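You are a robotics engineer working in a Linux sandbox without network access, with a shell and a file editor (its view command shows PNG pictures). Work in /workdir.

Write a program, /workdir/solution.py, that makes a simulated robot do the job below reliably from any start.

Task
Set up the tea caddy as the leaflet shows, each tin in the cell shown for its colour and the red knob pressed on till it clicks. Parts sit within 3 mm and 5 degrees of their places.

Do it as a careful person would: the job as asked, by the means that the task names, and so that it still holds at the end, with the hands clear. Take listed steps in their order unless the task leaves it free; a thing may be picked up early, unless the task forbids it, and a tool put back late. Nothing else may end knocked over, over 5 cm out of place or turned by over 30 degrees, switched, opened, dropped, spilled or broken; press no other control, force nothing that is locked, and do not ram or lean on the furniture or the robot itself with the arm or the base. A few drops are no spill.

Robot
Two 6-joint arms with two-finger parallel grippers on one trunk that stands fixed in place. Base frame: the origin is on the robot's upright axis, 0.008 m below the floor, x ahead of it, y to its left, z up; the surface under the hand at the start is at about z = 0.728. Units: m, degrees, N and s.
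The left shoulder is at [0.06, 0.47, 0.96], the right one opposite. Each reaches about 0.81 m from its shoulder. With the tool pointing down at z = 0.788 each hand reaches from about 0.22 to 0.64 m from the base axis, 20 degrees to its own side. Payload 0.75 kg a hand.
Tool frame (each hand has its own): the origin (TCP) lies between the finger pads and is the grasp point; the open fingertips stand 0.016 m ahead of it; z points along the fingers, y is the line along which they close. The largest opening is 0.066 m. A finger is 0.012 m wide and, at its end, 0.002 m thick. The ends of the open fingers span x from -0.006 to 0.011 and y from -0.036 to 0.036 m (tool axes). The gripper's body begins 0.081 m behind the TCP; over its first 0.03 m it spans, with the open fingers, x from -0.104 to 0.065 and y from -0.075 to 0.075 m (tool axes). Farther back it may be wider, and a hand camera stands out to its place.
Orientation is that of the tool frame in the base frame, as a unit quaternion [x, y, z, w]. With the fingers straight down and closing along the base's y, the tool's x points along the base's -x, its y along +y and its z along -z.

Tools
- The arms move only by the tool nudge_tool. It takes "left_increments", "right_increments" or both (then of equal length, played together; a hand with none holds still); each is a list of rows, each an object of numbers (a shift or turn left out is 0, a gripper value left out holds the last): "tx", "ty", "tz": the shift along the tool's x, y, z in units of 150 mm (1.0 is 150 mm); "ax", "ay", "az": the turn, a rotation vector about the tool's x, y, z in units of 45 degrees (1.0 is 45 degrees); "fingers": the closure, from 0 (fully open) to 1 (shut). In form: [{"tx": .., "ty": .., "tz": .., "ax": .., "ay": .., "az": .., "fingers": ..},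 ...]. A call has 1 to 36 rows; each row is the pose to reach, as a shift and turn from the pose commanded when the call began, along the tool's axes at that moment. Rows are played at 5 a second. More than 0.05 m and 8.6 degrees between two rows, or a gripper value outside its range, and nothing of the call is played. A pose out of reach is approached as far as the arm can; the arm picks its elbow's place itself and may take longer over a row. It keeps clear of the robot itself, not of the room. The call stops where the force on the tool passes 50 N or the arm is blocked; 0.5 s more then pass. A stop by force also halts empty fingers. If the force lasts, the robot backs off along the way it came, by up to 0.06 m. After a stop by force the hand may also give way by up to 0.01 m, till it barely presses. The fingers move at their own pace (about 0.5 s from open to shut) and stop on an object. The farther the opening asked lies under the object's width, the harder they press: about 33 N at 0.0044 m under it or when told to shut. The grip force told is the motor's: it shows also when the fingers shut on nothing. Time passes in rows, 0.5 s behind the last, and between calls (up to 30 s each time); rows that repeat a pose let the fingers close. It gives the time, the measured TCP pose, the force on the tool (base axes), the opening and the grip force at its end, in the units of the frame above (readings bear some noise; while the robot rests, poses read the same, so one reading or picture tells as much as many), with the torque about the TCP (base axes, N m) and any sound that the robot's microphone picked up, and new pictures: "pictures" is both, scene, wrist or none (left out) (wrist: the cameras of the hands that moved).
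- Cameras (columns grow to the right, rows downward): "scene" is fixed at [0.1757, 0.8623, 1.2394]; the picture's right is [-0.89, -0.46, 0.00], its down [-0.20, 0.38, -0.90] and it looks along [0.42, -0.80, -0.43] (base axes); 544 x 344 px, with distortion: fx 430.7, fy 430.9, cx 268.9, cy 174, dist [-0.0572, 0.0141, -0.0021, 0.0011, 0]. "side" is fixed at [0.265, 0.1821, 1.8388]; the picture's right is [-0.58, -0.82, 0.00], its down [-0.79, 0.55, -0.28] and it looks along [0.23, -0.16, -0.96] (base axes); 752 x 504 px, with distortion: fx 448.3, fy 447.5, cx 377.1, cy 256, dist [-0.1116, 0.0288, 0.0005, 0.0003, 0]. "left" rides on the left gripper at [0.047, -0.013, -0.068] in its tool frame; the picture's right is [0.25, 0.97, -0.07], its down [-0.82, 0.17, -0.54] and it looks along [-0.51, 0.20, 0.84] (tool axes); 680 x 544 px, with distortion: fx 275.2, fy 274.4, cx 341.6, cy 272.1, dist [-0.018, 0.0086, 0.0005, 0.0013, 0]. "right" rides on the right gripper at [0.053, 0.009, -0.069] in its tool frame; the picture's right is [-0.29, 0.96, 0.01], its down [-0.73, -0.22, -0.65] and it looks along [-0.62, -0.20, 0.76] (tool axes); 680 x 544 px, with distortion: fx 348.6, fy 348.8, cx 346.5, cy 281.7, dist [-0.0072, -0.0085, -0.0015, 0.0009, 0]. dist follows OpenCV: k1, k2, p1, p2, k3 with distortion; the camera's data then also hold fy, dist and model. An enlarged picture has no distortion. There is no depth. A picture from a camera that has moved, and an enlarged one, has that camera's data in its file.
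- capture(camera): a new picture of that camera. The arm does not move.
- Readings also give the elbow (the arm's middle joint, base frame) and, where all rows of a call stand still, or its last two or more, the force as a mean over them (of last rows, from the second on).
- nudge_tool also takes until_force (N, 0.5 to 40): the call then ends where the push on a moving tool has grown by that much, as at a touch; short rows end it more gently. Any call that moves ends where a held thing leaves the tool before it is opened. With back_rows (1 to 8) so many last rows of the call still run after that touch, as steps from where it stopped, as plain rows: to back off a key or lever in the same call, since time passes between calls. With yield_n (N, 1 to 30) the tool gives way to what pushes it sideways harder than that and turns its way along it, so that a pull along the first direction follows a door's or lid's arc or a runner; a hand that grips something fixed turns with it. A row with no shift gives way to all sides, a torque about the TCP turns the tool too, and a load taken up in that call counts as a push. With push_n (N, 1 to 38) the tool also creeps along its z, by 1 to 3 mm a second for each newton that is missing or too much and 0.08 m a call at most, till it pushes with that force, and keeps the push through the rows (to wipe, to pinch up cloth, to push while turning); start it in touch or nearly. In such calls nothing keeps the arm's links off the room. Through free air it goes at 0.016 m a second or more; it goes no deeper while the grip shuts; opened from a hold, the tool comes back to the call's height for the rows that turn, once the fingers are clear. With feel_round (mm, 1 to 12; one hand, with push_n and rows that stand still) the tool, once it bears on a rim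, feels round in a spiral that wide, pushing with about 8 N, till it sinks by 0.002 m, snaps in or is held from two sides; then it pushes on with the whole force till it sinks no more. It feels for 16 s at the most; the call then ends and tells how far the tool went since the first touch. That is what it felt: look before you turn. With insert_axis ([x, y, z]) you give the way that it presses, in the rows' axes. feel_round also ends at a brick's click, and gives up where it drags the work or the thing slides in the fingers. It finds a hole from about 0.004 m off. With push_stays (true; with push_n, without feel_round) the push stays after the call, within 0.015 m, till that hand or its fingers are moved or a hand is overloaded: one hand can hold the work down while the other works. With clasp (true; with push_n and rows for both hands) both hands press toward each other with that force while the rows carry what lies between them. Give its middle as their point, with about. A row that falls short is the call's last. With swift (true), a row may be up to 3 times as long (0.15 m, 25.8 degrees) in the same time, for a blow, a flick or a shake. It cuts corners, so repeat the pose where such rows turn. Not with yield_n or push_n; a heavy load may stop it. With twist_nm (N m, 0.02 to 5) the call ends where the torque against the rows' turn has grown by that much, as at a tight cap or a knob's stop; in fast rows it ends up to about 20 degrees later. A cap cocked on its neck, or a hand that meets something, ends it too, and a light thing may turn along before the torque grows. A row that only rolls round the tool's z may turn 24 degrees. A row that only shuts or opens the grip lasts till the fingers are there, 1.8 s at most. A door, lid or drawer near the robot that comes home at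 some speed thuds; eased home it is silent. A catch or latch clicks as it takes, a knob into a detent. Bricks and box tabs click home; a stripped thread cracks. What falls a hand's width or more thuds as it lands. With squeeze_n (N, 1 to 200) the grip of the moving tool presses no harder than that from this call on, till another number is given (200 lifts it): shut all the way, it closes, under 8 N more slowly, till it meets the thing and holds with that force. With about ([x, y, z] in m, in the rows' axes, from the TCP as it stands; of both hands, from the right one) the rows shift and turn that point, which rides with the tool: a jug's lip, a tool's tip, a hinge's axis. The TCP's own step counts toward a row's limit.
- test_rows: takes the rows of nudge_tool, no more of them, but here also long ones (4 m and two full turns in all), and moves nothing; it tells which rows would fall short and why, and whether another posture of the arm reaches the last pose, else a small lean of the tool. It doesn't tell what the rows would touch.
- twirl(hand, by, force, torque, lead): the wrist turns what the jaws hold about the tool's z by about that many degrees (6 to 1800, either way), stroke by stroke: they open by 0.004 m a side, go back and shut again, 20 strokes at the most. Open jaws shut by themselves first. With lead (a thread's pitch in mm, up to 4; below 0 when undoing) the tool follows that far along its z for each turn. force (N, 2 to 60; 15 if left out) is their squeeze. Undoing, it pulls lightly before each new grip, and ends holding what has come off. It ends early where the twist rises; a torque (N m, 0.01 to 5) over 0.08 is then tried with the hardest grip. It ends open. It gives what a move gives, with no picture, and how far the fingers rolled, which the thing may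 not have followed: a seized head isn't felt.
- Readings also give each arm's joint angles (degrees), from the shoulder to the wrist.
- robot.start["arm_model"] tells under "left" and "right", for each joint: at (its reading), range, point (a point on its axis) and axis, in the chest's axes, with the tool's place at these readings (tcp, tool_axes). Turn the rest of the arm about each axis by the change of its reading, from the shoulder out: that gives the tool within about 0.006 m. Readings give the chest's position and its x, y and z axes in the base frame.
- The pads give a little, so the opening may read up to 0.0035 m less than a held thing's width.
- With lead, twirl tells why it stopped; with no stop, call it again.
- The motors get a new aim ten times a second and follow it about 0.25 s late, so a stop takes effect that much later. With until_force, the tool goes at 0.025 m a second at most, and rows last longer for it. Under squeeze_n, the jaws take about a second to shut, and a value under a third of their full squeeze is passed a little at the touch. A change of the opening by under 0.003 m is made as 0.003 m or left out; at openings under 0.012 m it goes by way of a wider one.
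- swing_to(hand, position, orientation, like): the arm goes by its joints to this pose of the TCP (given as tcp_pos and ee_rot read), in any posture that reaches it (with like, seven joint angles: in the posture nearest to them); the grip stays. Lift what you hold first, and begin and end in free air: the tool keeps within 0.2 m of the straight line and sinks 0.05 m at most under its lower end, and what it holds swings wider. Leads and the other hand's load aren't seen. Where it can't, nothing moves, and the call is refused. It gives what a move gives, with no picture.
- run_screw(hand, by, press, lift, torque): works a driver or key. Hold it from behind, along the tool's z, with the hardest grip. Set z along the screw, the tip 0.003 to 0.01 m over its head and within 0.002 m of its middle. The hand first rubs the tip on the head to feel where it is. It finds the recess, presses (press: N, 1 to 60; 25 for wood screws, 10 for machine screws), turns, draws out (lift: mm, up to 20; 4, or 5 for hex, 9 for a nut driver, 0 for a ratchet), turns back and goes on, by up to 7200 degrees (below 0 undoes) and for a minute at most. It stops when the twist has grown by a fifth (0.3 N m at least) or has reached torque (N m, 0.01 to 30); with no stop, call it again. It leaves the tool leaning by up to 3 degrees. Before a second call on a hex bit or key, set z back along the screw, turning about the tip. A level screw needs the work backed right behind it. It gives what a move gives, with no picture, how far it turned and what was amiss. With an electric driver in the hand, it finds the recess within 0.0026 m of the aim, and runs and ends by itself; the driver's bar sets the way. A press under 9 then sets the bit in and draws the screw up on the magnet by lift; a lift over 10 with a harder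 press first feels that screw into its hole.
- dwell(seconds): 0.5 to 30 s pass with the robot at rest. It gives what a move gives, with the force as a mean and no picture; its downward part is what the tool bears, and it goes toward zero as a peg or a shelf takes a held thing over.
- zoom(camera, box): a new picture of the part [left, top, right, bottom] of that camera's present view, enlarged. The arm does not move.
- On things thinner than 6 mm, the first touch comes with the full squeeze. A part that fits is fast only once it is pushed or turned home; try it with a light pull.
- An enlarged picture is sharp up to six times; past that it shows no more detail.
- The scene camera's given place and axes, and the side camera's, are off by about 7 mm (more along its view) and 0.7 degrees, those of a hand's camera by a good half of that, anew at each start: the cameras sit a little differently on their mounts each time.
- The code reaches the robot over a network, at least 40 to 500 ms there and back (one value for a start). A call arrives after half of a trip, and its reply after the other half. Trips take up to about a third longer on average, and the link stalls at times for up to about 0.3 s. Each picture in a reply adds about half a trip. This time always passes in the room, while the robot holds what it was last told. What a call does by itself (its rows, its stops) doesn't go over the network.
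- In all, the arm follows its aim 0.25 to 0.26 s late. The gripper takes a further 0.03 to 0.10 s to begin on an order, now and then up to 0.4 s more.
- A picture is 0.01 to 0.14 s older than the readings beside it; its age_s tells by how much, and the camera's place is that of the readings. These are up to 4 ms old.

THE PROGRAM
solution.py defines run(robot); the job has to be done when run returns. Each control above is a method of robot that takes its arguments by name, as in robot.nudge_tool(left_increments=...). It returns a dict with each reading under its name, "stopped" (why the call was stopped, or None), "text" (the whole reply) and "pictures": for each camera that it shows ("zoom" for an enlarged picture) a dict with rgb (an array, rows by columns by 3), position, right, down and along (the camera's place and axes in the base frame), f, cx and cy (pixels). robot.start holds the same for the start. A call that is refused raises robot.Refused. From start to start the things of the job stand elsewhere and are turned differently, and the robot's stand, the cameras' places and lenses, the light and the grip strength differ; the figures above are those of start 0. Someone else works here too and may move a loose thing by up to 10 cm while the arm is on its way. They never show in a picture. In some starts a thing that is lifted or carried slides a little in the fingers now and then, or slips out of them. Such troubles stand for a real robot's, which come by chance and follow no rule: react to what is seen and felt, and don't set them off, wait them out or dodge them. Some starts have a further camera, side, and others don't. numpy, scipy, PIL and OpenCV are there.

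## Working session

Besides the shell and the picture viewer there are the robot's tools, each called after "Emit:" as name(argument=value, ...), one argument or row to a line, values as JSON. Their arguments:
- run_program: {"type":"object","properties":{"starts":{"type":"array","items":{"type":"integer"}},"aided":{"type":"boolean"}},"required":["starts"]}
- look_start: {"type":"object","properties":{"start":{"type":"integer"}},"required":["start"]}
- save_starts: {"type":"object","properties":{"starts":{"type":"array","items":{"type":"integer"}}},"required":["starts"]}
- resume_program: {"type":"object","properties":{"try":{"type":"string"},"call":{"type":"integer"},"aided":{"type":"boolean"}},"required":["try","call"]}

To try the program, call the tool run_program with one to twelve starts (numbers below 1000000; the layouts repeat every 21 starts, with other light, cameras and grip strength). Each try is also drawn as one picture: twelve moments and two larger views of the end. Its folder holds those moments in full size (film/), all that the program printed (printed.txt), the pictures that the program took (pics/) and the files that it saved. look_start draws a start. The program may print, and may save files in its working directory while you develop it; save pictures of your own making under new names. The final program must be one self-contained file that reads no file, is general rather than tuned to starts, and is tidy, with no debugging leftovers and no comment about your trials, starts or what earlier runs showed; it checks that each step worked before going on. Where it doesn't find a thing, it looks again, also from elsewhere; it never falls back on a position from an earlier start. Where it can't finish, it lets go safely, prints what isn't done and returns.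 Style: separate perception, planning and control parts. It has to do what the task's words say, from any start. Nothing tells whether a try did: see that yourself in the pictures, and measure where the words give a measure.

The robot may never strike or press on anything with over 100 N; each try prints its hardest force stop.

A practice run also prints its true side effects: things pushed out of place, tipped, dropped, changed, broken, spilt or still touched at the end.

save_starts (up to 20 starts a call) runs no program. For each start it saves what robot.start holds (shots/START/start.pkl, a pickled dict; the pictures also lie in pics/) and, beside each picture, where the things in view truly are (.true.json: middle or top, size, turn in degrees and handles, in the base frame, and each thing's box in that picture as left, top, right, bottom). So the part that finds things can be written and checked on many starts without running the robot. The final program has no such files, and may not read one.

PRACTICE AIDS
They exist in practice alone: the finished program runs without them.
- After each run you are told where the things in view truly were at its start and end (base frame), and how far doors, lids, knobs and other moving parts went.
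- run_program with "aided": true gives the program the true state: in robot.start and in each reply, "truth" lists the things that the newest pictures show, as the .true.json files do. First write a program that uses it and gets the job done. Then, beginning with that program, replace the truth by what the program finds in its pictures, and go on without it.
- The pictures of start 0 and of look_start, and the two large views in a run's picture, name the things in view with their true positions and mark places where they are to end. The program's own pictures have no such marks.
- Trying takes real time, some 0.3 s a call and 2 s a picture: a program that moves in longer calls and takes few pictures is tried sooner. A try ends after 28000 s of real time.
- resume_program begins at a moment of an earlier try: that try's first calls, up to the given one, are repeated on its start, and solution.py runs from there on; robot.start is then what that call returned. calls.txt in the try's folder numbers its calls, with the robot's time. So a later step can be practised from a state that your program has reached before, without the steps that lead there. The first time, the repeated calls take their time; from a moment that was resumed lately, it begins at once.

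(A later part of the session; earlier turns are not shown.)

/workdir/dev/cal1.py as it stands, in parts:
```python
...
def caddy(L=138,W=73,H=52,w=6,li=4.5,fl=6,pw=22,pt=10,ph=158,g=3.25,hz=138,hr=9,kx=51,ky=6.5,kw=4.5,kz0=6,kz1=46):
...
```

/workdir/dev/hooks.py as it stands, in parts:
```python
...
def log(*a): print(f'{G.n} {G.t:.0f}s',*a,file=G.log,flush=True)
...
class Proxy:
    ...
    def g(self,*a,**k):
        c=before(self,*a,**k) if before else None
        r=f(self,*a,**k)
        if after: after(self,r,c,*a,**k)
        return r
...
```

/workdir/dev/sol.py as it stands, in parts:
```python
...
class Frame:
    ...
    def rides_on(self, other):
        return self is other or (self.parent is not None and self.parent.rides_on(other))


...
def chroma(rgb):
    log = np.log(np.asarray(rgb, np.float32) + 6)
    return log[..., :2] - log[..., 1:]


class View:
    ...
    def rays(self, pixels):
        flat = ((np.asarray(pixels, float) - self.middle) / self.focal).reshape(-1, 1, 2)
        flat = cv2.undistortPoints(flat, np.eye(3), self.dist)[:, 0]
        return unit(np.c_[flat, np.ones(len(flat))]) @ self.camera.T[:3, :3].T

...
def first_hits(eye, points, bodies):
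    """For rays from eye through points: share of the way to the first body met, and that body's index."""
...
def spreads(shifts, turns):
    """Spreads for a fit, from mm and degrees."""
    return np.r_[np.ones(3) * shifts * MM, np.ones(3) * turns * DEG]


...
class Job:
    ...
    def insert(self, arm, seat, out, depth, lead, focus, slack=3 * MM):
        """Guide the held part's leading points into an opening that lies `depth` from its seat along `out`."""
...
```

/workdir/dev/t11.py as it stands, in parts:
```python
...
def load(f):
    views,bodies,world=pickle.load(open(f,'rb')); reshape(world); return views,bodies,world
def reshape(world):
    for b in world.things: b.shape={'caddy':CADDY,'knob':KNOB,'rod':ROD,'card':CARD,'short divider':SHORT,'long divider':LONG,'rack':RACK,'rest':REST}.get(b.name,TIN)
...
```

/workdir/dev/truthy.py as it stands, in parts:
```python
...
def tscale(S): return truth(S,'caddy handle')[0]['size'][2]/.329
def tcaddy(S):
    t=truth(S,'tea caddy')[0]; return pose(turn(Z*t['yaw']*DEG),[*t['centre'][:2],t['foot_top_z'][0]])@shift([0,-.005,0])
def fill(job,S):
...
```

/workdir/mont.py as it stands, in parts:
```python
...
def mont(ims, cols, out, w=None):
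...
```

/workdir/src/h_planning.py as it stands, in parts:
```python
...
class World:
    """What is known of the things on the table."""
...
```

Emit:
resume_program(
  try="runs/023_start7",
  call=401,
  aided=true,
)

```text
start 7: the program ran to its end; ended at 997 s after 327 calls; force stops 0; side effects: tea handle is still touched; tea knob is still touched; picture: runs/024_start7/film.png
truly, at the start (base frame, m): tea caddy middle [0.582, 0.062, 0.786], turned -76.0 degrees; short divider middle [0.405, 0.376, 0.741], turned -101.0 degrees; short divider middle [0.441, 0.369, 0.741], turned -101.0 degrees; short divider middle [0.477, 0.358, 0.741], turned -102.0 degrees; long divider middle [0.514, 0.354, 0.741], turned -101.0 degrees; tea menu card middle [0.55, 0.347, 0.774], turned -101.0 degrees; assam tea tin middle [0.546, -0.196, 0.752], turned -123.0 degrees; green tea tin middle [0.58, -0.391, 0.752], turned -59.0 degrees; chamomile tea tin middle [0.682, -0.277, 0.752], turned -85.0 degrees; mint tea tin middle [0.638, -0.408, 0.752], turned -60.0 degrees; rooibos tea tin middle [0.585, -0.303, 0.752], turned -97.0 degrees; berry tea tin middle [0.365, -0.263, 0.752], turned -41.0 degrees; jasmine tea tin middle [0.633, -0.198, 0.752], turned -125.0 degrees; chai tea tin middle [0.493, -0.287, 0.752], turned -93.0 degrees; caddy handle middle [0.405, 0.023, 0.735], turned 176.0 degrees; handle knob middle [0.428, -0.155, 0.723], turned -73.0 degrees
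truly, at the end (base frame, m): tea caddy middle [0.274, 0.042, 0.786], turned -92.0 degrees; short divider middle [0.267, -0.018, 0.741], turned -2.0 degrees; short divider middle [0.269, 0.042, 0.741], turned -2.0 degrees; short divider middle [0.27, 0.102, 0.741], turned 178.0 degrees; long divider middle [0.268, 0.042, 0.741], turned -92.0 degrees; tea menu card middle [0.341, 0.039, 0.794], turned -92.0 degrees; assam tea tin middle [0.238, 0.133, 0.76], turned -15.0 degrees; green tea tin middle [0.241, 0.072, 0.76], turned 59.0 degrees; chamomile tea tin middle [0.239, 0.016, 0.76], turned -31.0 degrees; mint tea tin middle [0.237, -0.048, 0.76], turned -104.0 degrees; rooibos tea tin middle [0.301, 0.132, 0.76], turned -99.0 degrees; berry tea tin middle [0.301, 0.07, 0.76], turned -17.0 degrees; jasmine tea tin middle [0.299, 0.012, 0.76], turned -104.0 degrees; chai tea tin middle [0.298, -0.054, 0.76], turned 147.0 degrees; caddy handle middle [0.269, 0.038, 0.837], turned 178.0 degrees; handle knob middle [0.274, 0.189, 0.837], turned -2.0 degrees
! the red tin stands off the middle of its cell
red t 462 [0.5 -2.9 0.1]; green 503 [0.8 1.4 0.0]; ! the yellow tin stands off the middle of its cell
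yello 562 [-3.3 1.2 0.5]; teal  595 [0.1 1.0 0.5]; FAIL ['fit_knob:1677', 'ease:1331', 'play:1284'] Stopped('a pose was out of reach')
```

```bash
cd /workdir; sed -n '/THREAD_ROD/,$p' runs/024_start7/log.txt | grep -v -E '^ |\. settle' | sed -E 's/ \| hand.*//' | cut -c1-135; ls runs/024_start7/ck*
```

```text
596 800s THREAD_ROD
598 809s    . travel r 41 [407.3 -20.0 795.6] over [-1.8 -3.0 -9.8] w 35.0 F [0.5 0.9 0.7]
599 809s   fit confirm | rod 84 0.74 [-1.8 -1.7 -0.3 -0.1 -0.0 -0.0]
599 809s   settle 0 [-0.5 -0.8 0.4] [0.2 -0.1 0.1]
600 812s   settle 1 [0.9 -0.6 0.3] [0.4 -0.0 -0.0]
601 812s   fit confirm | rod 75 0.80 [0.0 -0.0 -0.0 0.0 0.0 0.0]
601 812s   settle 0 [0.8 -0.5 0.5] [0.4 -0.1 -0.0]
601 812s TAKE right rod
602 813s    . grip r 2 [408.9 -18.9 750.8] over [0.5 0.1 -4.6] w 13.2 F [-4.7 -3.0 1.1]
603 815s    . lift r 7 [408.9 -20.1 793.0] over [1.0 0.2 8.9] w 13.2 F [3.6 3.1 -2.3]
604 820s    . travel r 21 [274.3 -321.9 854.4] over [-2.7 -0.7 -5.2] w 13.2 F [0.0 1.1 0.7]
604 820s WATCH left
605 825s    . travel l 18 [103.2 -112.1 977.9] over [0.6 -2.6 -2.7] w 66.0 F [0.3 4.8 -0.8]
608 825s   fit align | rod 207 0.81 [0.8 -0.1 2.9 -0.0 0.0 -0.0] | caddy 167 0.79 [-0.1 -0.7 -0.1 0.0 -0.0 0.4]
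609 827s   settle 1 [1.0 0.2 -1.3] [-0.2 -0.1 0.3]
612 827s   fit align | rod 218 0.77 [-0.2 0.1 0.2 0.0 -0.1 0.0] | caddy 172 0.86 [-0.0 -0.0 -0.0 0.0 0.0 0.1]
613 829s   settle 1 [0.4 0.7 -0.6] [0.1 0.1 -0.1]
614 830s    . feed r 2 [276.0 -294.2 853.3] over [2.4 3.3 0.8] w 13.2 F [-2.7 -1.8 -0.5]
615 831s    . feed r 3 [276.3 -287.6 854.5] over [2.4 2.6 0.2] w 13.2 F [-2.4 -2.4 -0.6]
616 832s    . feed r 3 [276.2 -279.1 853.9] over [2.0 3.2 0.0] w 13.2 F [-2.6 -1.4 0.6]
617 834s    . feed r 4 [276.2 -267.4 853.3] over [1.5 3.1 0.5] w 13.2 F [-3.0 -2.3 -0.3]
618 835s    . feed r 4 [275.1 -255.5 853.4] over [2.1 3.0 0.5] w 13.2 F [-2.7 -2.0 0.4]
619 837s    . feed r 4 [275.1 -243.6 853.5] over [1.9 3.0 0.5] w 13.2 F [-2.0 -1.6 -0.4]
620 838s    . feed r 4 [275.7 -232.2 854.2] over [1.2 3.7 0.1] w 13.2 F [-0.9 -2.0 -0.3]
621 840s    . feed r 4 [275.4 -220.8 854.7] over [1.1 3.6 -0.2] w 13.2 F [-2.2 -2.7 -0.9]
622 841s    . feed r 4 [274.7 -209.4 854.9] over [1.4 3.8 -0.5] w 13.2 F [-1.6 -3.1 0.9]
623 842s    . feed r 4 [274.5 -198.1 855.0] over [1.7 3.9 -0.6] w 13.2 F [-2.1 -2.9 -0.4]
624 844s    . feed r 4 [274.9 -185.9 854.5] over [1.2 3.0 -0.2] w 13.2 F [-2.4 -2.6 -0.6]
625 845s    . feed r 4 [275.2 -173.9 854.7] over [0.3 3.2 -0.4] w 13.2 F [-2.2 -3.3 0.4]
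626 847s    . feed r 4 [274.2 -161.8 855.1] over [1.0 3.2 -0.8] w 13.2 F [-1.1 -2.6 0.0]
627 848s    . feed r 4 [275.0 -150.2 855.1] over [0.1 3.7 -0.9] w 13.2 F [-2.2 -2.2 0.4]
628 850s    . feed r 4 [274.6 -138.4 855.0] over [0.2 3.4 -0.9] w 13.2 F [-1.3 -3.3 -0.2]
629 851s    . feed r 3 [273.9 -130.7 854.9] over [0.7 4.3 -0.9] w 13.2 F [-1.2 -2.9 0.3]
630 852s    . feed r 2 [273.9 -128.8 854.8] over [0.6 2.8 -0.7] w 13.2 F [-1.2 -2.6 0.1]
630 852s   feed 17 [-1.7 0.9 0.5]
631 856s    . travel l 17 [244.6 23.9 888.0] over [1.0 1.8 2.1] w 35.0 F [1.0 -3.7 -2.0]
632 856s   fit confirm | rod 73 0.86 [-0.1 0.1 0.1 0.1 -0.1 -0.0]
632 856s   settle 0 [-0.5 -0.2 0.6] [0.0 0.0 0.2]
633 859s   settle 1 [-0.1 -0.7 0.7] [-0.1 -0.1 -0.0]
634 859s   fit confirm | rod 66 0.68 [0.0 0.0 0.1 -0.0 -0.0 -0.0]
634 859s   settle 0 [-0.3 -0.9 0.6] [-0.0 -0.2 0.0]
634 859s TAKE left rod
635 860s    . grip l 2 [265.2 5.6 851.5] over [2.5 -0.9 -2.9] w 13.4 F [-1.6 2.2 -0.1]
636 861s    . ease r 2 [273.8 -128.6 854.7] over [0.3 1.4 2.3] w 13.2 F [0.3 1.2 -1.6]
636 861s LET_GO right
637 862s    . grip r 2 [273.7 -129.6 854.4] over [0.4 2.4 2.7] w 35.2 F [0.2 -0.5 -1.7]
639 865s    . lift r 7 [273.0 -144.6 900.1] over [-0.1 -2.5 0.9] w 35.2 F [2.9 2.3 0.4]
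639 865s WATCH right
641 875s    . travel r 39 [399.0 22.7 944.9] over [1.6 -1.3 -7.5] w 66.0 F [0.5 1.0 1.7]
644 875s   fit align | rod 112 0.82 [-0.6 -1.0 -0.4 -0.2 0.1 0.0] | caddy 295 0.83 [0.8 -0.2 -0.0 0.0 0.0 -0.2]
645 880s   settle 1 [-0.4 -0.6 -0.6] [0.0 -0.0 -0.1]
648 880s   fit align | rod 172 0.81 [-0.2 0.8 -0.1 0.2 -0.0 -0.0] | caddy 273 0.81 [0.3 0.0 -0.0 0.0 0.0 -0.0]
649 881s   settle 1 [-0.3 0.1 -0.7] [0.0 -0.0 -0.2]
650 883s    . feed l 2 [267.1 103.9 853.6] over [-0.4 1.9 0.9] w 13.4 F [1.0 -3.2 -0.9]
651 884s    . feed l 3 [265.8 109.7 852.7] over [0.4 2.3 1.2] w 13.4 F [1.0 -2.8 -0.9]
652 885s    . feed l 3 [266.6 117.5 852.3] over [-0.3 3.3 1.4] w 13.4 F [1.7 -2.7 0.1]
653 886s    . feed l 3 [266.2 123.7 852.3] over [-0.1 2.6 1.3] w 13.4 F [1.7 -3.6 0.0]
653 886s   feed 4 [0.1 -0.5 0.0]
653 886s LET_GO left caddy
654 888s    . ease l 3 [266.2 123.9 852.3] over [0.4 -1.0 0.3] w 13.4 F [1.2 -1.2 -0.2]
655 889s    . grip l 2 [266.7 123.5 852.8] over [-0.2 -0.6 -0.3] w 34.3 F [-0.2 1.8 0.1]
657 892s    . lift l 7 [266.3 122.0 900.2] over [1.9 -3.1 5.9] w 34.3 F [0.9 0.8 -2.0]
659 892s   fit leave_seated | rod 133 0.57 [-0.7 0.2 -0.2 0.0 -0.1 0.0] | caddy 228 0.80 [0.1 0.1 0.0 -0.0 0.0 -0.0]
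660 893s CHECKPOINT 16
660 893s FIT_KNOB
660 893s PARK
661 899s    . travel r 26 [432.1 -150.1 780.5] over [-4.7 -1.1 -8.0] w 49.9 F [0.2 0.7 0.2]
662 899s   fit confirm | knob 26 0.80 [3.0 -1.3 0.0 -0.0 -0.0 -0.0]
663 901s   settle 1 [-0.3 1.2 -0.6] [-0.3 -0.2 0.3]
664 903s   settle 1 [-0.3 1.1 1.2] [-0.0 -0.2 0.0]
665 903s   fit confirm | knob 36 0.83 [0.2 -0.1 -0.0 0.0 -0.0 0.0]
667 906s   settle 2 [0.6 0.7 -0.0] [-0.2 -0.3 0.1]
667 906s TAKE right knob
668 907s    . grip r 2 [436.7 -148.7 735.0] over [1.0 -1.1 -4.0] w 25.1 F [-2.9 -2.2 5.8]
669 909s    . lift r 7 [435.4 -150.5 776.1] over [1.1 -0.4 7.5] w 25.1 F [4.9 3.7 -1.3]
670 915s    . travel r 28 [476.9 -6.3 782.2] over [-2.3 3.0 -4.7] w 25.1 F [-3.7 -4.5 0.9]
671 915s   fit confirm | knob 33 0.72 [0.0 -0.1 0.3 -0.1 -0.1 0.0]
672 918s   settle 1 [-0.4 -0.5 0.2] [0.0 -0.1 0.6]
673 918s    . feed r 2 [476.6 -5.6 738.6] over [-2.4 1.5 -5.5] w 25.1 F [-3.2 -3.0 1.1]
674 920s    . feed r 2 [475.7 -5.8 735.0] over [-1.3 1.4 -5.9] w 25.1 F [-5.4 -5.8 2.9]
674 920s   feed 2 [-0.7 0.6 1.0]
674 920s LET_GO right
675 921s    . ease r 2 [475.7 -5.9 735.0] over [0.1 0.9 0.8] w 25.1 F [-0.5 -0.7 -0.2]
676 922s    . grip r 2 [475.7 -5.9 735.0] over [0.1 0.9 0.8] w 46.0 F [0.2 -0.9 0.1]
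678 925s    . lift r 7 [474.2 -7.1 775.9] over [1.3 1.7 10.4] w 46.0 F [4.2 4.1 -1.5]
679 925s   fit confirm | knob 28 0.77 [0.2 -0.2 -0.3 -0.0 0.0 0.0]
680 931s    . travel r 25 [342.6 -329.1 1051.8] over [-2.6 -1.9 0.4] w 46.0 F [3.0 0.8 1.6]
681 935s    . travel l 17 [479.7 1.7 781.9] over [-1.9 3.1 -11.0] w 50.4 F [0.5 -2.0 1.2]
682 935s   fit confirm | knob 43 0.82 [-0.5 -0.2 -0.5 0.0 -0.0 -0.0]
682 935s   settle 0 [0.8 1.0 0.3] [0.1 0.2 -0.2]
683 938s   settle 1 [0.8 0.7 0.3] [0.0 0.2 0.2]
684 938s   fit confirm | knob 45 0.81 [0.4 0.0 -0.1 0.0 -0.0 0.0]
686 940s   settle 2 [-0.6 0.4 -0.8] [-0.1 0.2 0.0]
686 940s TAKE left knob
687 941s    . grip l 2 [478.7 0.7 736.4] over [1.4 -5.1 9.2] w 24.6 F [-1.5 1.7 -0.1]
688 943s    . lift l 7 [477.0 2.3 774.9] over [-0.3 -2.9 10.3] w 24.6 F [4.1 -3.8 -3.3]
690 953s    . travel l 41 [275.1 247.7 837.1] over [2.3 0.1 -0.1] w 24.6 F [-1.6 -0.1 2.3]
690 953s WATCH right
691 958s    . travel r 23 [303.1 115.5 952.5] over [1.7 2.6 -4.9] w 66.0 F [-2.2 -4.2 -0.5]
694 958s   fit align | knob 101 0.76 [-0.2 0.2 0.8 0.0 -0.2 0.0] | caddy 283 0.81 [0.9 -0.4 0.0 -0.0 -0.0 0.0]
695 960s   settle 1 [-0.1 1.3 0.2] [0.1 -0.4 0.2]
698 960s   fit align | knob 109 0.74 [0.1 -0.0 0.0 -0.0 -0.6 -0.0] | caddy 281 0.83 [-0.9 0.3 -0.0 0.0 -0.0 0.1]
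698 960s TOUCH
700 973s    . travel r 50 [276.1 -170.5 832.4] over [3.1 -0.3 -1.6] w 66.0 F [-1.1 0.4 2.5]
701 973s   fit touch | rod 0 0.80 [-0.3 0.1 -0.6 0.0 -0.0 -0.0] | caddy 138 0.82 [0.3 0.9 0.0 -0.0 0.0 0.1]
701 973s   fit touch | rod 0 0.80 [-0.5 0.0 -0.1 0.0 -0.0 -0.0] | caddy 138 0.83 [0.4 1.2 0.2 -0.0 0.0 0.1]
702 974s    . grip r 2 [277.1 -170.8 831.1] over [2.1 -0.1 -0.3] w 7.7 F [-0.6 -0.5 2.1]
705 978s   settle 3 [-0.2 -0.1 -0.6] [0.0 -0.2 0.1]
706 978s   fit press_knob | rod 7 0.80 [-0.1 0.0 0.8 0.0 -0.0 -0.0] | caddy 136 0.70 [-0.4 0.1 0.0 -0.0 -0.0 0.0] | knob 32 0.60 [0.1 0
706 978s   fit press_knob | rod 8 0.67 [-0.3 -0.0 0.4 0.0 -0.0 -0.0] | caddy 136 0.70 [-0.5 0.2 0.0 -0.0 -0.0 0.0] | knob 31 0.57 [0.2 
711 984s   settle 5 [0.6 -0.5 -0.4] [0.2 0.1 0.1]
712 986s    . ease l 4 [274.2 203.8 838.4] over [0.9 -2.6 1.9] w 24.6 F [-2.3 1.3 0.0]
712 986s    . ease r 4 [274.8 -137.6 833.9] over [0.2 2.3 1.3] w 7.7 F [-1.1 -1.4 -0.2]
712 986s PRESS 0 [-0.5 5.8 -0.3] [0.1 1.5 -0.3] ]
714 987s    . ease l 2 [272.8 200.1 839.1] over [-0.3 -2.5 2.3] w 24.6 F [-1.5 0.6 1.4]
714 987s    . ease r 2 [272.6 -135.2 833.6] over [-1.2 3.7 2.4] w 7.7 F [-0.8 -4.1 -0.3]
714 987s PRESS 2 [-2.2 2.1 0.4] [-2.1 3.9 -0.6] ]
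716 988s    . ease l 2 [272.8 198.3 839.4] over [-1.9 -3.3 2.8] w 24.6 F [-1.4 1.6 0.2]
716 988s    . ease r 2 [272.6 -135.0 833.6] over [-3.5 6.4 3.4] w 7.7 F [-1.4 -8.9 1.4]
716 988s PRESS 4 [-2.3 0.3 0.8] [-2.1 4.0 -0.7] ]
718 990s    . ease l 2 [273.1 198.3 839.4] over [-5.1 -7.2 4.2] w 24.6 F [-1.1 8.2 -0.4]
718 990s    . ease r 2 [272.5 -134.9 833.6] over [-7.3 10.2 4.7] w 7.7 F [-2.0 -13.9 -0.3]
718 990s PRESS 7 [-2.0 0.3 0.8] [-2.1 4.2 -0.7] ]
720 991s    . ease l 2 [272.7 198.2 839.5] over [-8.2 -10.8 5.4] w 24.6 F [0.6 13.2 -1.3]
720 991s    . ease r 2 [272.4 -134.8 833.6] over [-11.7 13.7 5.7] w 7.7 F [-1.3 -17.6 -1.3]
720 991s PRESS 10 [-2.4 0.2 0.8] [-2.3 4.2 -0.7] ]
722 992s    . ease l 3 [272.6 198.2 839.4] over [-12.9 -15.5 7.0] w 24.6 F [0.9 21.8 -1.2]
722 992s    . ease r 3 [271.5 -134.2 833.8] over [-17.0 17.7 6.8] w 7.7 F [1.1 -25.1 -0.5]
722 992s PRESS 14 [-2.5 0.2 0.8] [-3.1 4.8 -0.5] p
724 994s    . ease l 3 [272.6 198.2 839.4] over [-17.8 -20.3 8.7] w 24.6 F [-0.4 27.5 -0.9]
724 994s    . ease r 3 [271.0 -134.2 833.7] over [-22.7 22.2 8.3] w 7.7 F [-0.5 -29.9 0.3]
724 994s PRESS 18 [-2.5 0.2 0.7] [-3.6 4.9 -0.6] ]
728 997s Traceback (most recent call last):
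sol.Stopped: a pose was out of reach

runs/024_start7/ck_611.8_463.pkl
runs/024_start7/ck_676.4_504.pkl
runs/024_start7/ck_753.5_563.pkl
runs/024_start7/ck_799.5_596.pkl
runs/024_start7/ck_893.3_660.pkl
```

View /workdir/runs/024_start7/film.png

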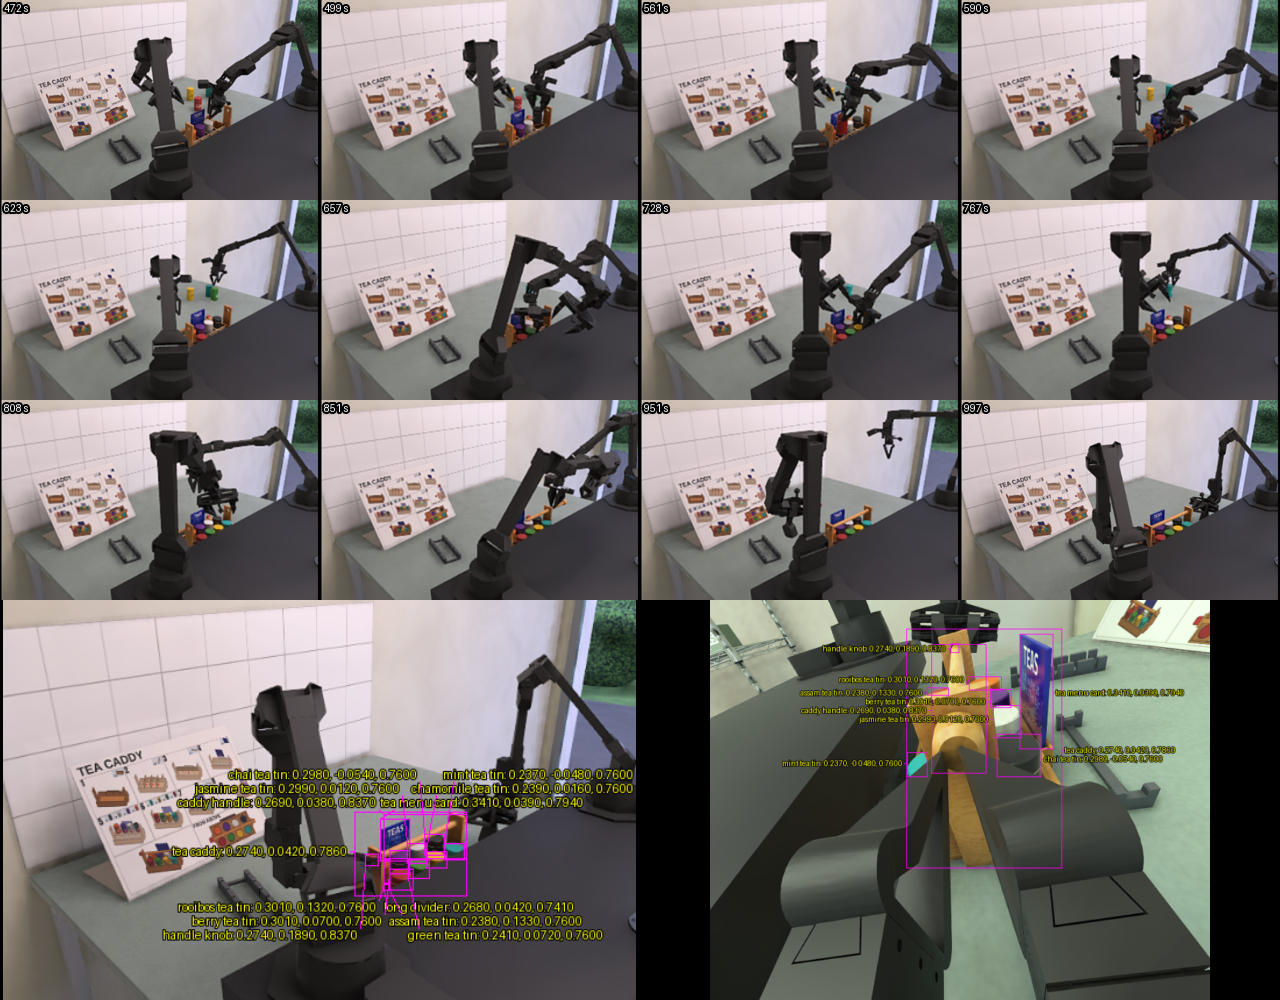

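```bash
cd /workdir; R=runs/024_start7; python3 - <<'E'
import cv2,sys; sys.path.insert(0,'/workdir'); from mont import mont
R='/workdir/runs/024_start7/'
a=cv2.imread(R+'fit_0698.jpg'); 
ims=[a[:,:680],a[:,1360:],cv2.imread(R+'fit_0701.jpg')]+[cv2.resize(cv2.imread(R+f)[110:330,150:425],(680,544),interpolation=cv2.INTER_CUBIC) for f in('fit_0706.jpg','pics/721_left.png','pics/723_left.png')]
mont(ims,3,'/workdir/v/a.jpg',520)
E
cat > solution.py <<'E'
def run(robot):
    print({k:v for k,v in robot.start.items() if not k.startswith(('left_','right_','chest','truth','pictures','text','arm_model'))}, robot.start['text'][-200:])
E
```

```text
[ WARN:0@0.022] global loadsave.cpp:275 findDecoder imread_('/workdir/runs/024_start7/pics/721_left.png'): can't open/read file: check file path/integrity
Traceback (most recent call last):
  File "<stdin>", line 4, in <module>
TypeError: 'NoneType' object is not subscriptable
```

Emit:
resume_program(
  try="runs/024_start7",
  call=722,
)

```text
start 7: the program ran to its end; ended at 992 s after 0 calls; force stops 0; side effects: tea chest is still touched; tea knob is still touched; picture: runs/025_start7/film.png
truly, at the start (base frame, m): tea caddy middle [0.582, 0.062, 0.786], turned -76.0 degrees; short divider middle [0.405, 0.376, 0.741], turned -101.0 degrees; short divider middle [0.441, 0.369, 0.741], turned -101.0 degrees; short divider middle [0.477, 0.358, 0.741], turned -102.0 degrees; long divider middle [0.514, 0.354, 0.741], turned -101.0 degrees; tea menu card middle [0.55, 0.347, 0.774], turned -101.0 degrees; assam tea tin middle [0.546, -0.196, 0.752], turned -123.0 degrees; green tea tin middle [0.58, -0.391, 0.752], turned -59.0 degrees; chamomile tea tin middle [0.682, -0.277, 0.752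], turned -85.0 degrees; mint tea tin middle [0.638, -0.408, 0.752], turned -60.0 degrees; rooibos tea tin middle [0.585, -0.303, 0.752], turned -97.0 degrees; berry tea tin middle [0.365, -0.263, 0.752], turned -41.0 degrees; jasmine tea tin middle [0.633, -0.198, 0.752], turned -125.0 degrees; chai tea tin middle [0.493, -0.287, 0.752], turned -93.0 degrees; caddy handle middle [0.405, 0.023, 0.735], turned 176.0 degrees; handle knob middle [0.428, -0.155, 0.723], turned -73.0 degrees
truly, at the end (base frame, m): tea caddy middle [0.276, 0.029, 0.786], turned -89.0 degrees; short divider middle [0.271, -0.032, 0.741], turned 1.0 degrees; short divider middle [0.271, 0.029, 0.741], turned 1.0 degrees; short divider middle [0.27, 0.089, 0.741], turned -179.0 degrees; long divider middle [0.27, 0.029, 0.741], turned -89.0 degrees; tea menu card middle [0.341, 0.029, 0.794], turned -89.0 degrees; assam tea tin middle [0.238, 0.123, 0.76], turned -11.0 degrees; green tea tin middle [0.241, 0.059, 0.76], turned 58.0 degrees; chamomile tea tin middle [0.243, 0.001, 0.76], turned -27.0 degrees; mint tea tin middle [0.244, -0.063, 0.76], turned -104.0 degrees; rooibos tea tin middle [0.299, 0.12, 0.76], turned -97.0 degrees; berry tea tin middle [0.302, 0.058, 0.76], turned -15.0 degrees; jasmine tea tin middle [0.302, 0.0, 0.76], turned -102.0 degrees; chai tea tin middle [0.303, -0.066, 0.76], turned 150.0 degrees; caddy handle middle [0.406, 0.022, 0.735], turned 175.0 degrees; handle knob middle [0.264, 0.176, 0.84], turned 85.0 degrees
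{'stopped': None, 'time': 992.2, "left joints allow a turn about the tool's z of": [190.0, -40.0], "right joints allow a turn about the tool's z of": [40.0, -170.0]} the tool's z of: [190.0, -40.0]
right joints allow a turn about the tool's z of: [40.0, -170.0]
chest position: [-0.0, 0.0, 0.96]
chest axes: [[1.0, 0.0, 0.0], [0.0, 1.0, -0.0001], [0.0, 0.0001, 1.0]]
```

View /workdir/v/a.jpg

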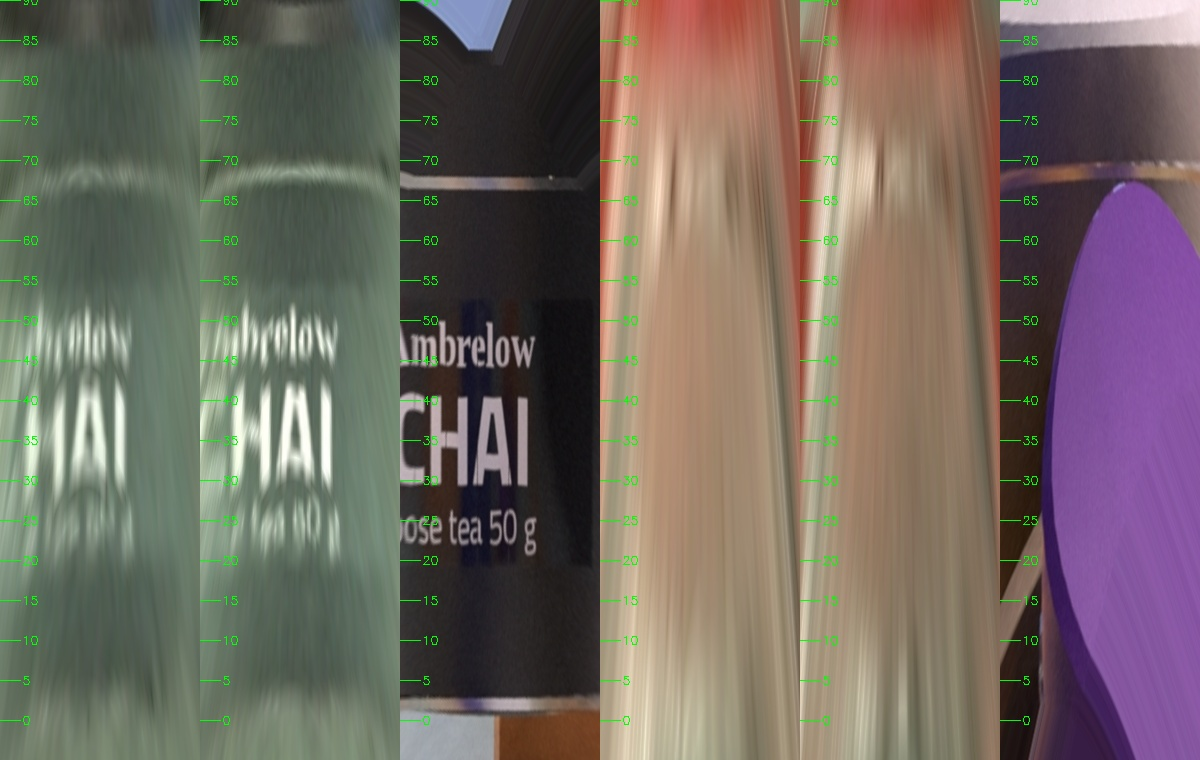

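```bash
cd /workdir; python3 - <<'E'
import cv2,sys,glob; sys.path.insert(0,'/workdir'); from mont import mont
R='/workdir/runs/024_start7/'; P=sorted(glob.glob(R+'pics/*left.png'))
a=cv2.imread(R+'fit_0698.jpg'); 
ims=[a[:,:680],a[:,1360:],cv2.imread(R+'fit_0701.jpg')]+[cv2.resize(cv2.imread(f)[90:310,190:465],(680,544),interpolation=cv2.INTER_CUBIC) for f in(R+'fit_0706.jpg',P[-3],P[-2])]
mont(ims,3,'/workdir/v/a.jpg',520)
E
grep -E 'fit (align|leave)|  feed [0-9]|STAND|PARK|grip r|lift r' runs/024_start7/log.txt | sed -n '1,/teal/p' | sed -E 's/ \| hand.*//' | cut -c1-135
```

```text
401 0s STAND_IN red tin
413 552s    . grip r 2 [545.8 -187.9 788.7] over [2.9 5.0 11.2] w 43.1 F [1.1 1.1 0.7]
414 554s    . lift r 7 [545.6 -188.9 830.4] over [2.3 5.0 15.2] w 43.1 F [-0.7 -1.0 -3.2]
419 566s   fit align | red tin 65 0.70 [-2.1 0.9 -1.8 0.7 1.5 -0.1] | caddy 359 0.76 [0.1 0.0 0.1 -0.0 0.0 0.2]
428 576s   fit align | red tin 105 0.77 [-0.2 0.7 -0.5 0.5 0.2 -0.1] | caddy 298 0.73 [-0.1 -0.1 -0.0 -0.0 -0.0 -0.0]
437 586s   feed 3 [1.2 1.2 2.4]
446 596s   feed 3 [-0.3 1.8 2.6]
455 605s   feed 3 [0.4 -0.5 2.6]
457 607s    . grip r 2 [239.2 121.0 799.7] over [0.3 2.0 2.9] w 51.9 F [-0.2 -2.0 0.0]
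459 610s    . lift r 7 [240.1 121.1 845.6] over [-0.3 4.1 14.5] w 51.9 F [-0.4 0.7 -2.2]
462 610s   fit leave_seated | red tin 108 0.83 [2.4 -1.7 0.1 -0.0 -0.2 0.0] | caddy 355 0.74 [0.0 0.1 -0.0 -0.0 -0.0 -0.0]
463 612s STAND_IN green tin
470 629s    . grip r 2 [585.2 -388.1 789.3] over [-4.2 2.1 -8.4] w 43.1 F [-0.7 0.0 2.6]
471 631s    . lift r 7 [585.9 -387.7 834.4] over [4.0 3.4 13.2] w 43.1 F [0.0 -0.6 -2.5]
477 648s   fit align | green tin 49 0.71 [2.9 0.6 -0.6 0.5 -1.6 0.0] | caddy 145 0.82 [-0.3 -0.1 0.0 -0.0 0.0 0.0]
483 655s   fit align | green tin 87 0.88 [-1.6 -0.0 0.1 -0.0 1.0 -0.0] | caddy 134 0.82 [0.1 0.1 -0.0 0.0 -0.0 -0.0]
492 665s   feed 3 [0.4 1.1 1.4]
496 669s   feed 3 [0.8 -0.8 1.4]
498 672s    . grip r 2 [243.4 67.9 797.2] over [0.2 1.4 3.3] w 52.1 F [0.4 2.8 -0.9]
500 675s    . lift r 7 [244.5 68.2 844.0] over [0.4 4.0 12.7] w 52.1 F [1.5 0.7 -2.2]
503 675s   fit leave_seated | green tin 91 0.71 [-1.6 -0.4 0.0 0.1 -0.0 0.0] | caddy 157 0.83 [-0.1 0.3 -0.0 0.0 -0.0 0.0]
504 676s STAND_IN yellow tin
516 695s    . grip r 2 [682.3 -276.4 789.2] over [2.8 -1.8 9.1] w 42.9 F [4.1 1.9 0.3]
517 697s    . lift r 7 [681.3 -275.9 832.1] over [5.2 -1.6 17.6] w 42.9 F [0.0 0.5 -3.3]
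522 711s   fit align | yellow tin 46 0.82 [-0.7 -0.0 0.1 -0.0 -0.1 -0.0] | caddy 282 0.82 [-0.1 -0.8 -0.0 0.0 -0.0 -0.1]
528 718s   fit align | yellow tin 90 0.83 [-1.1 0.4 0.1 0.2 1.7 0.0] | caddy 285 0.81 [0.0 0.3 -0.0 -0.0 -0.0 0.1]
537 728s   feed 3 [1.4 1.5 2.3]
541 732s   feed 3 [1.9 1.0 2.2]
545 736s   feed 3 [0.5 1.4 1.9]
550 742s   feed 3 [0.7 1.9 1.9]
555 747s   feed 3 [0.5 3.6 1.9]
557 749s    . grip r 2 [243.2 6.9 796.5] over [1.4 1.6 2.3] w 51.9 F [-0.9 -0.5 0.0]
559 752s    . lift r 7 [243.3 7.7 844.5] over [2.1 4.0 9.2] w 51.9 F [-0.7 0.2 -2.5]
562 752s   fit leave_seated | yellow tin 99 0.82 [3.5 -0.3 0.5 0.1 0.2 -0.0] | caddy 351 0.87 [0.4 0.2 0.0 -0.0 0.0 -0.0]
563 754s STAND_IN teal tin
```

View /workdir/v/a.jpg

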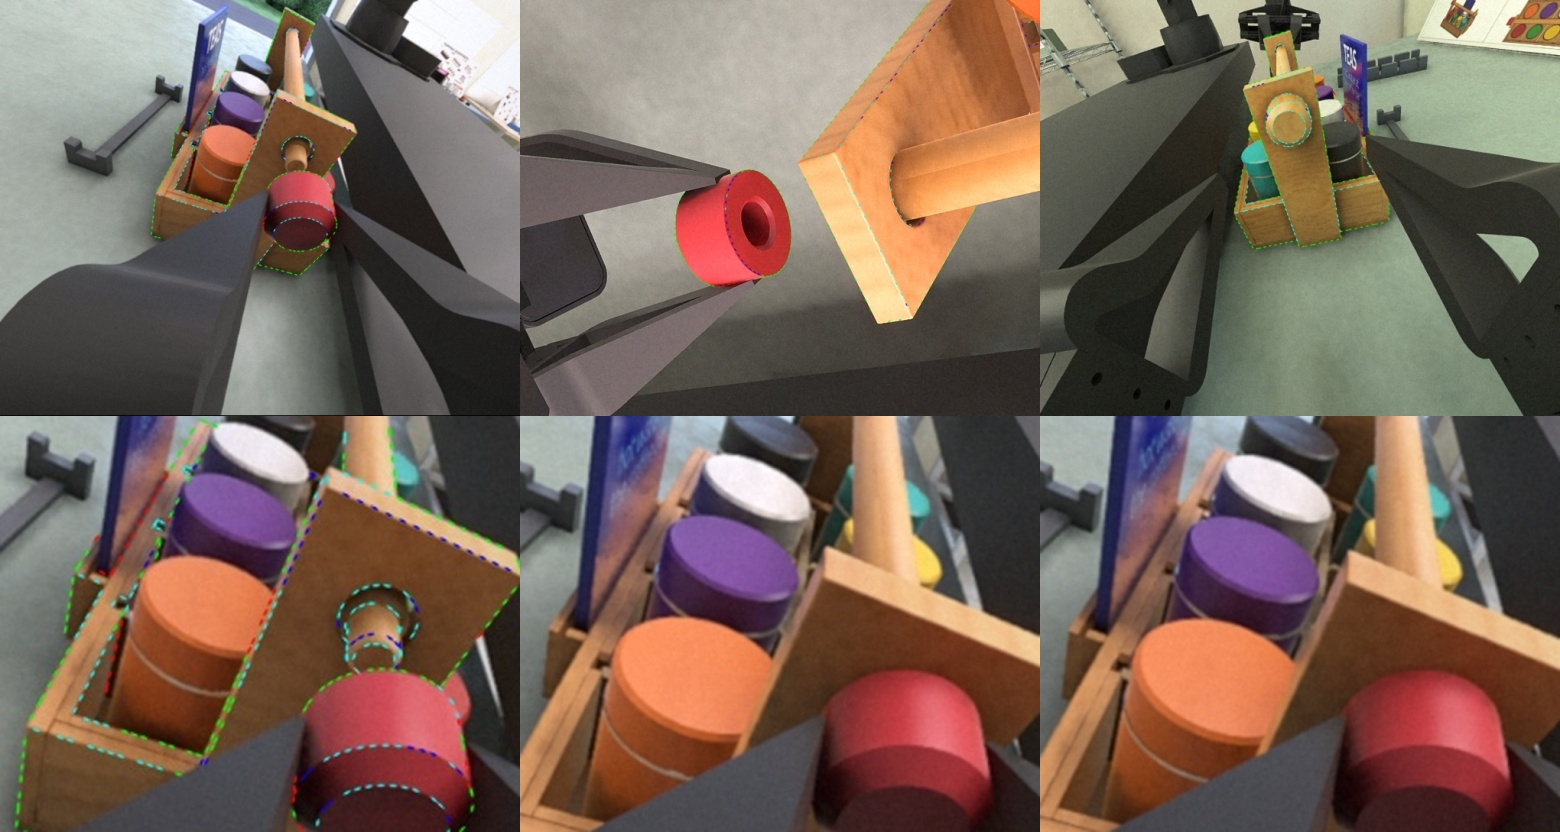

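```bash
cd /workdir/dev; mkdir -p ../surveys; for r in ../runs/*/shots.pkl; do d=$(basename $(dirname $r)); cp $r ../surveys/${d#*start}.pkl; done; ls ../surveys; cat > t14.py <<'E'
from t11 import *
def survey(st):
    shots,F,pics=pickle.load(open(f'/workdir/surveys/{st}.pkl','rb'))
    job=Job.__new__(Job); w=job.world=World(); w.scale=tscale(F); job.caddy=w.add('caddy',CADDY,'oak',tcaddy(F)); w.table=w.floor=job.caddy.p[2]; fill(job,F)
    return shots,F,pics,w
if __name__=='__main__':
  D={}
  for f in sorted(glob.glob('/workdir/surveys/*.pkl')):
    st=os.path.basename(f)[:-4]; shots,F,pics,w=survey(st); views=[s.view for s in shots]
    for b in w.things:
        if b.parent is None: Fit([(x,c) for x in views for c in w.things if c.rides_on(b)],w.things,{b:spreads(4,(.2,.2,2))})
    for x in views:
        px=np.stack(np.meshgrid(np.arange(2,680,4),np.arange(2,544,4)),-1).reshape(-1,2); rays=x.rays(px); e=x.camera.p
        t,k=first_hits(e,e+rays,w.things+x.masks); rgb=cv2.blur(x.rgb,(3,3))[px[:,1],px[:,0]].astype(float)
        ft=np.c_[chroma(rgb),np.log(rgb.max(1)+6)]; g=e+rays*((w.table-e[2])/rays[:,2:]); ok=(rays[:,2]<0)&(g[:,0]>.25)&(g[:,0]<.72)&(abs(g[:,1])<.5)&(k<len(w.things))
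        ref=np.median(ft[ok],0); ft-=ref; D.setdefault('ref',[]).append((st,ref[None])); D.setdefault('table',[]).append((st,ft[ok&(k<0)]))
        for i,b in enumerate(w.things):
            m=k==i
            if b.shape is TIN: m&=(e[2]+np.minimum(t,9)*rays[:,2]>b.at(0,0,84.8)[2])
            if m.sum()>4: D.setdefault(b.name,[]).append((st,ft[m]))
  np.set_printoptions(precision=2)
  for n,L in D.items():
    a=np.vstack([x for _,x in L]); print(f'{n:14}',np.median(a,0),np.percentile(a,8,0),np.percentile(a,92,0))
E
python3 t14.py; python3 - <<'E'
from t14 import *
shots,F,pics,w=survey(13)
mont([s.view.rgb[:400,:,::-1] for s in shots],4,'/workdir/v/a.jpg',400)
E
```

```text
0.pkl
11.pkl
13.pkl
5.pkl
7.pkl
8.pkl
ref            [-0.07  0.05  4.98] [-0.13  0.01  4.77] [-0.02  0.16  5.15]
table          [-0.01 -0.   -0.01] [-0.02 -0.02 -0.3 ] [0.02 0.02 0.09]
caddy          [0.43 0.52 0.12] [ 0.33  0.37 -0.27] [0.55 0.76 0.32]
short divider  [ 0.21  0.24 -0.03] [ 0.15  0.14 -0.56] [0.26 0.31 0.32]
long divider   [0.21 0.25 0.04] [ 0.15  0.14 -0.5 ] [0.26 0.32 0.29]
rack           [ 0.07 -0.03 -0.95] [ 0.   -0.12 -1.5 ] [ 0.18  0.16 -0.54]
card           [ 0.05 -0.9  -0.25] [-0.11 -1.43 -0.84] [ 0.2  -0.28  0.06]
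rod            [0.37 0.47 0.28] [ 0.29  0.3  -0.05] [0.44 0.6  0.44]
rest           [ 0.06 -0.02 -0.61] [-0.01 -0.09 -1.24] [ 0.3   0.27 -0.25]
knob           [1.08 0.05 0.16] [ 0.52 -0.06 -0.45] [1.33 0.28 0.29]
red tin        [1.02 0.1  0.12] [ 0.75 -0.1   0.04] [1.19 0.34 0.22]
green tin      [-0.5   0.56 -0.05] [-0.57  0.46 -0.19] [-0.4   0.77  0.06]
yellow tin     [0.24 1.13 0.35] [0.21 0.83 0.25] [0.31 1.48 0.43]
teal tin       [-0.88 -0.07  0.1 ] [-1.14 -0.11 -0.1 ] [-0.65  0.04  0.22]
orange tin     [0.7  0.77 0.37] [0.59 0.59 0.28] [0.83 1.08 0.46]
white tin      [ 0.09 -0.    0.43] [ 0.08 -0.03  0.3 ] [0.11 0.02 0.49]
black tin      [ 0.09 -0.05 -0.8 ] [ 0.05 -0.1  -0.94] [ 0.12 -0.02 -0.64]
purple tin     [ 0.57 -0.73 -0.09] [ 0.37 -0.93 -0.19] [ 0.7  -0.48  0.03]
```

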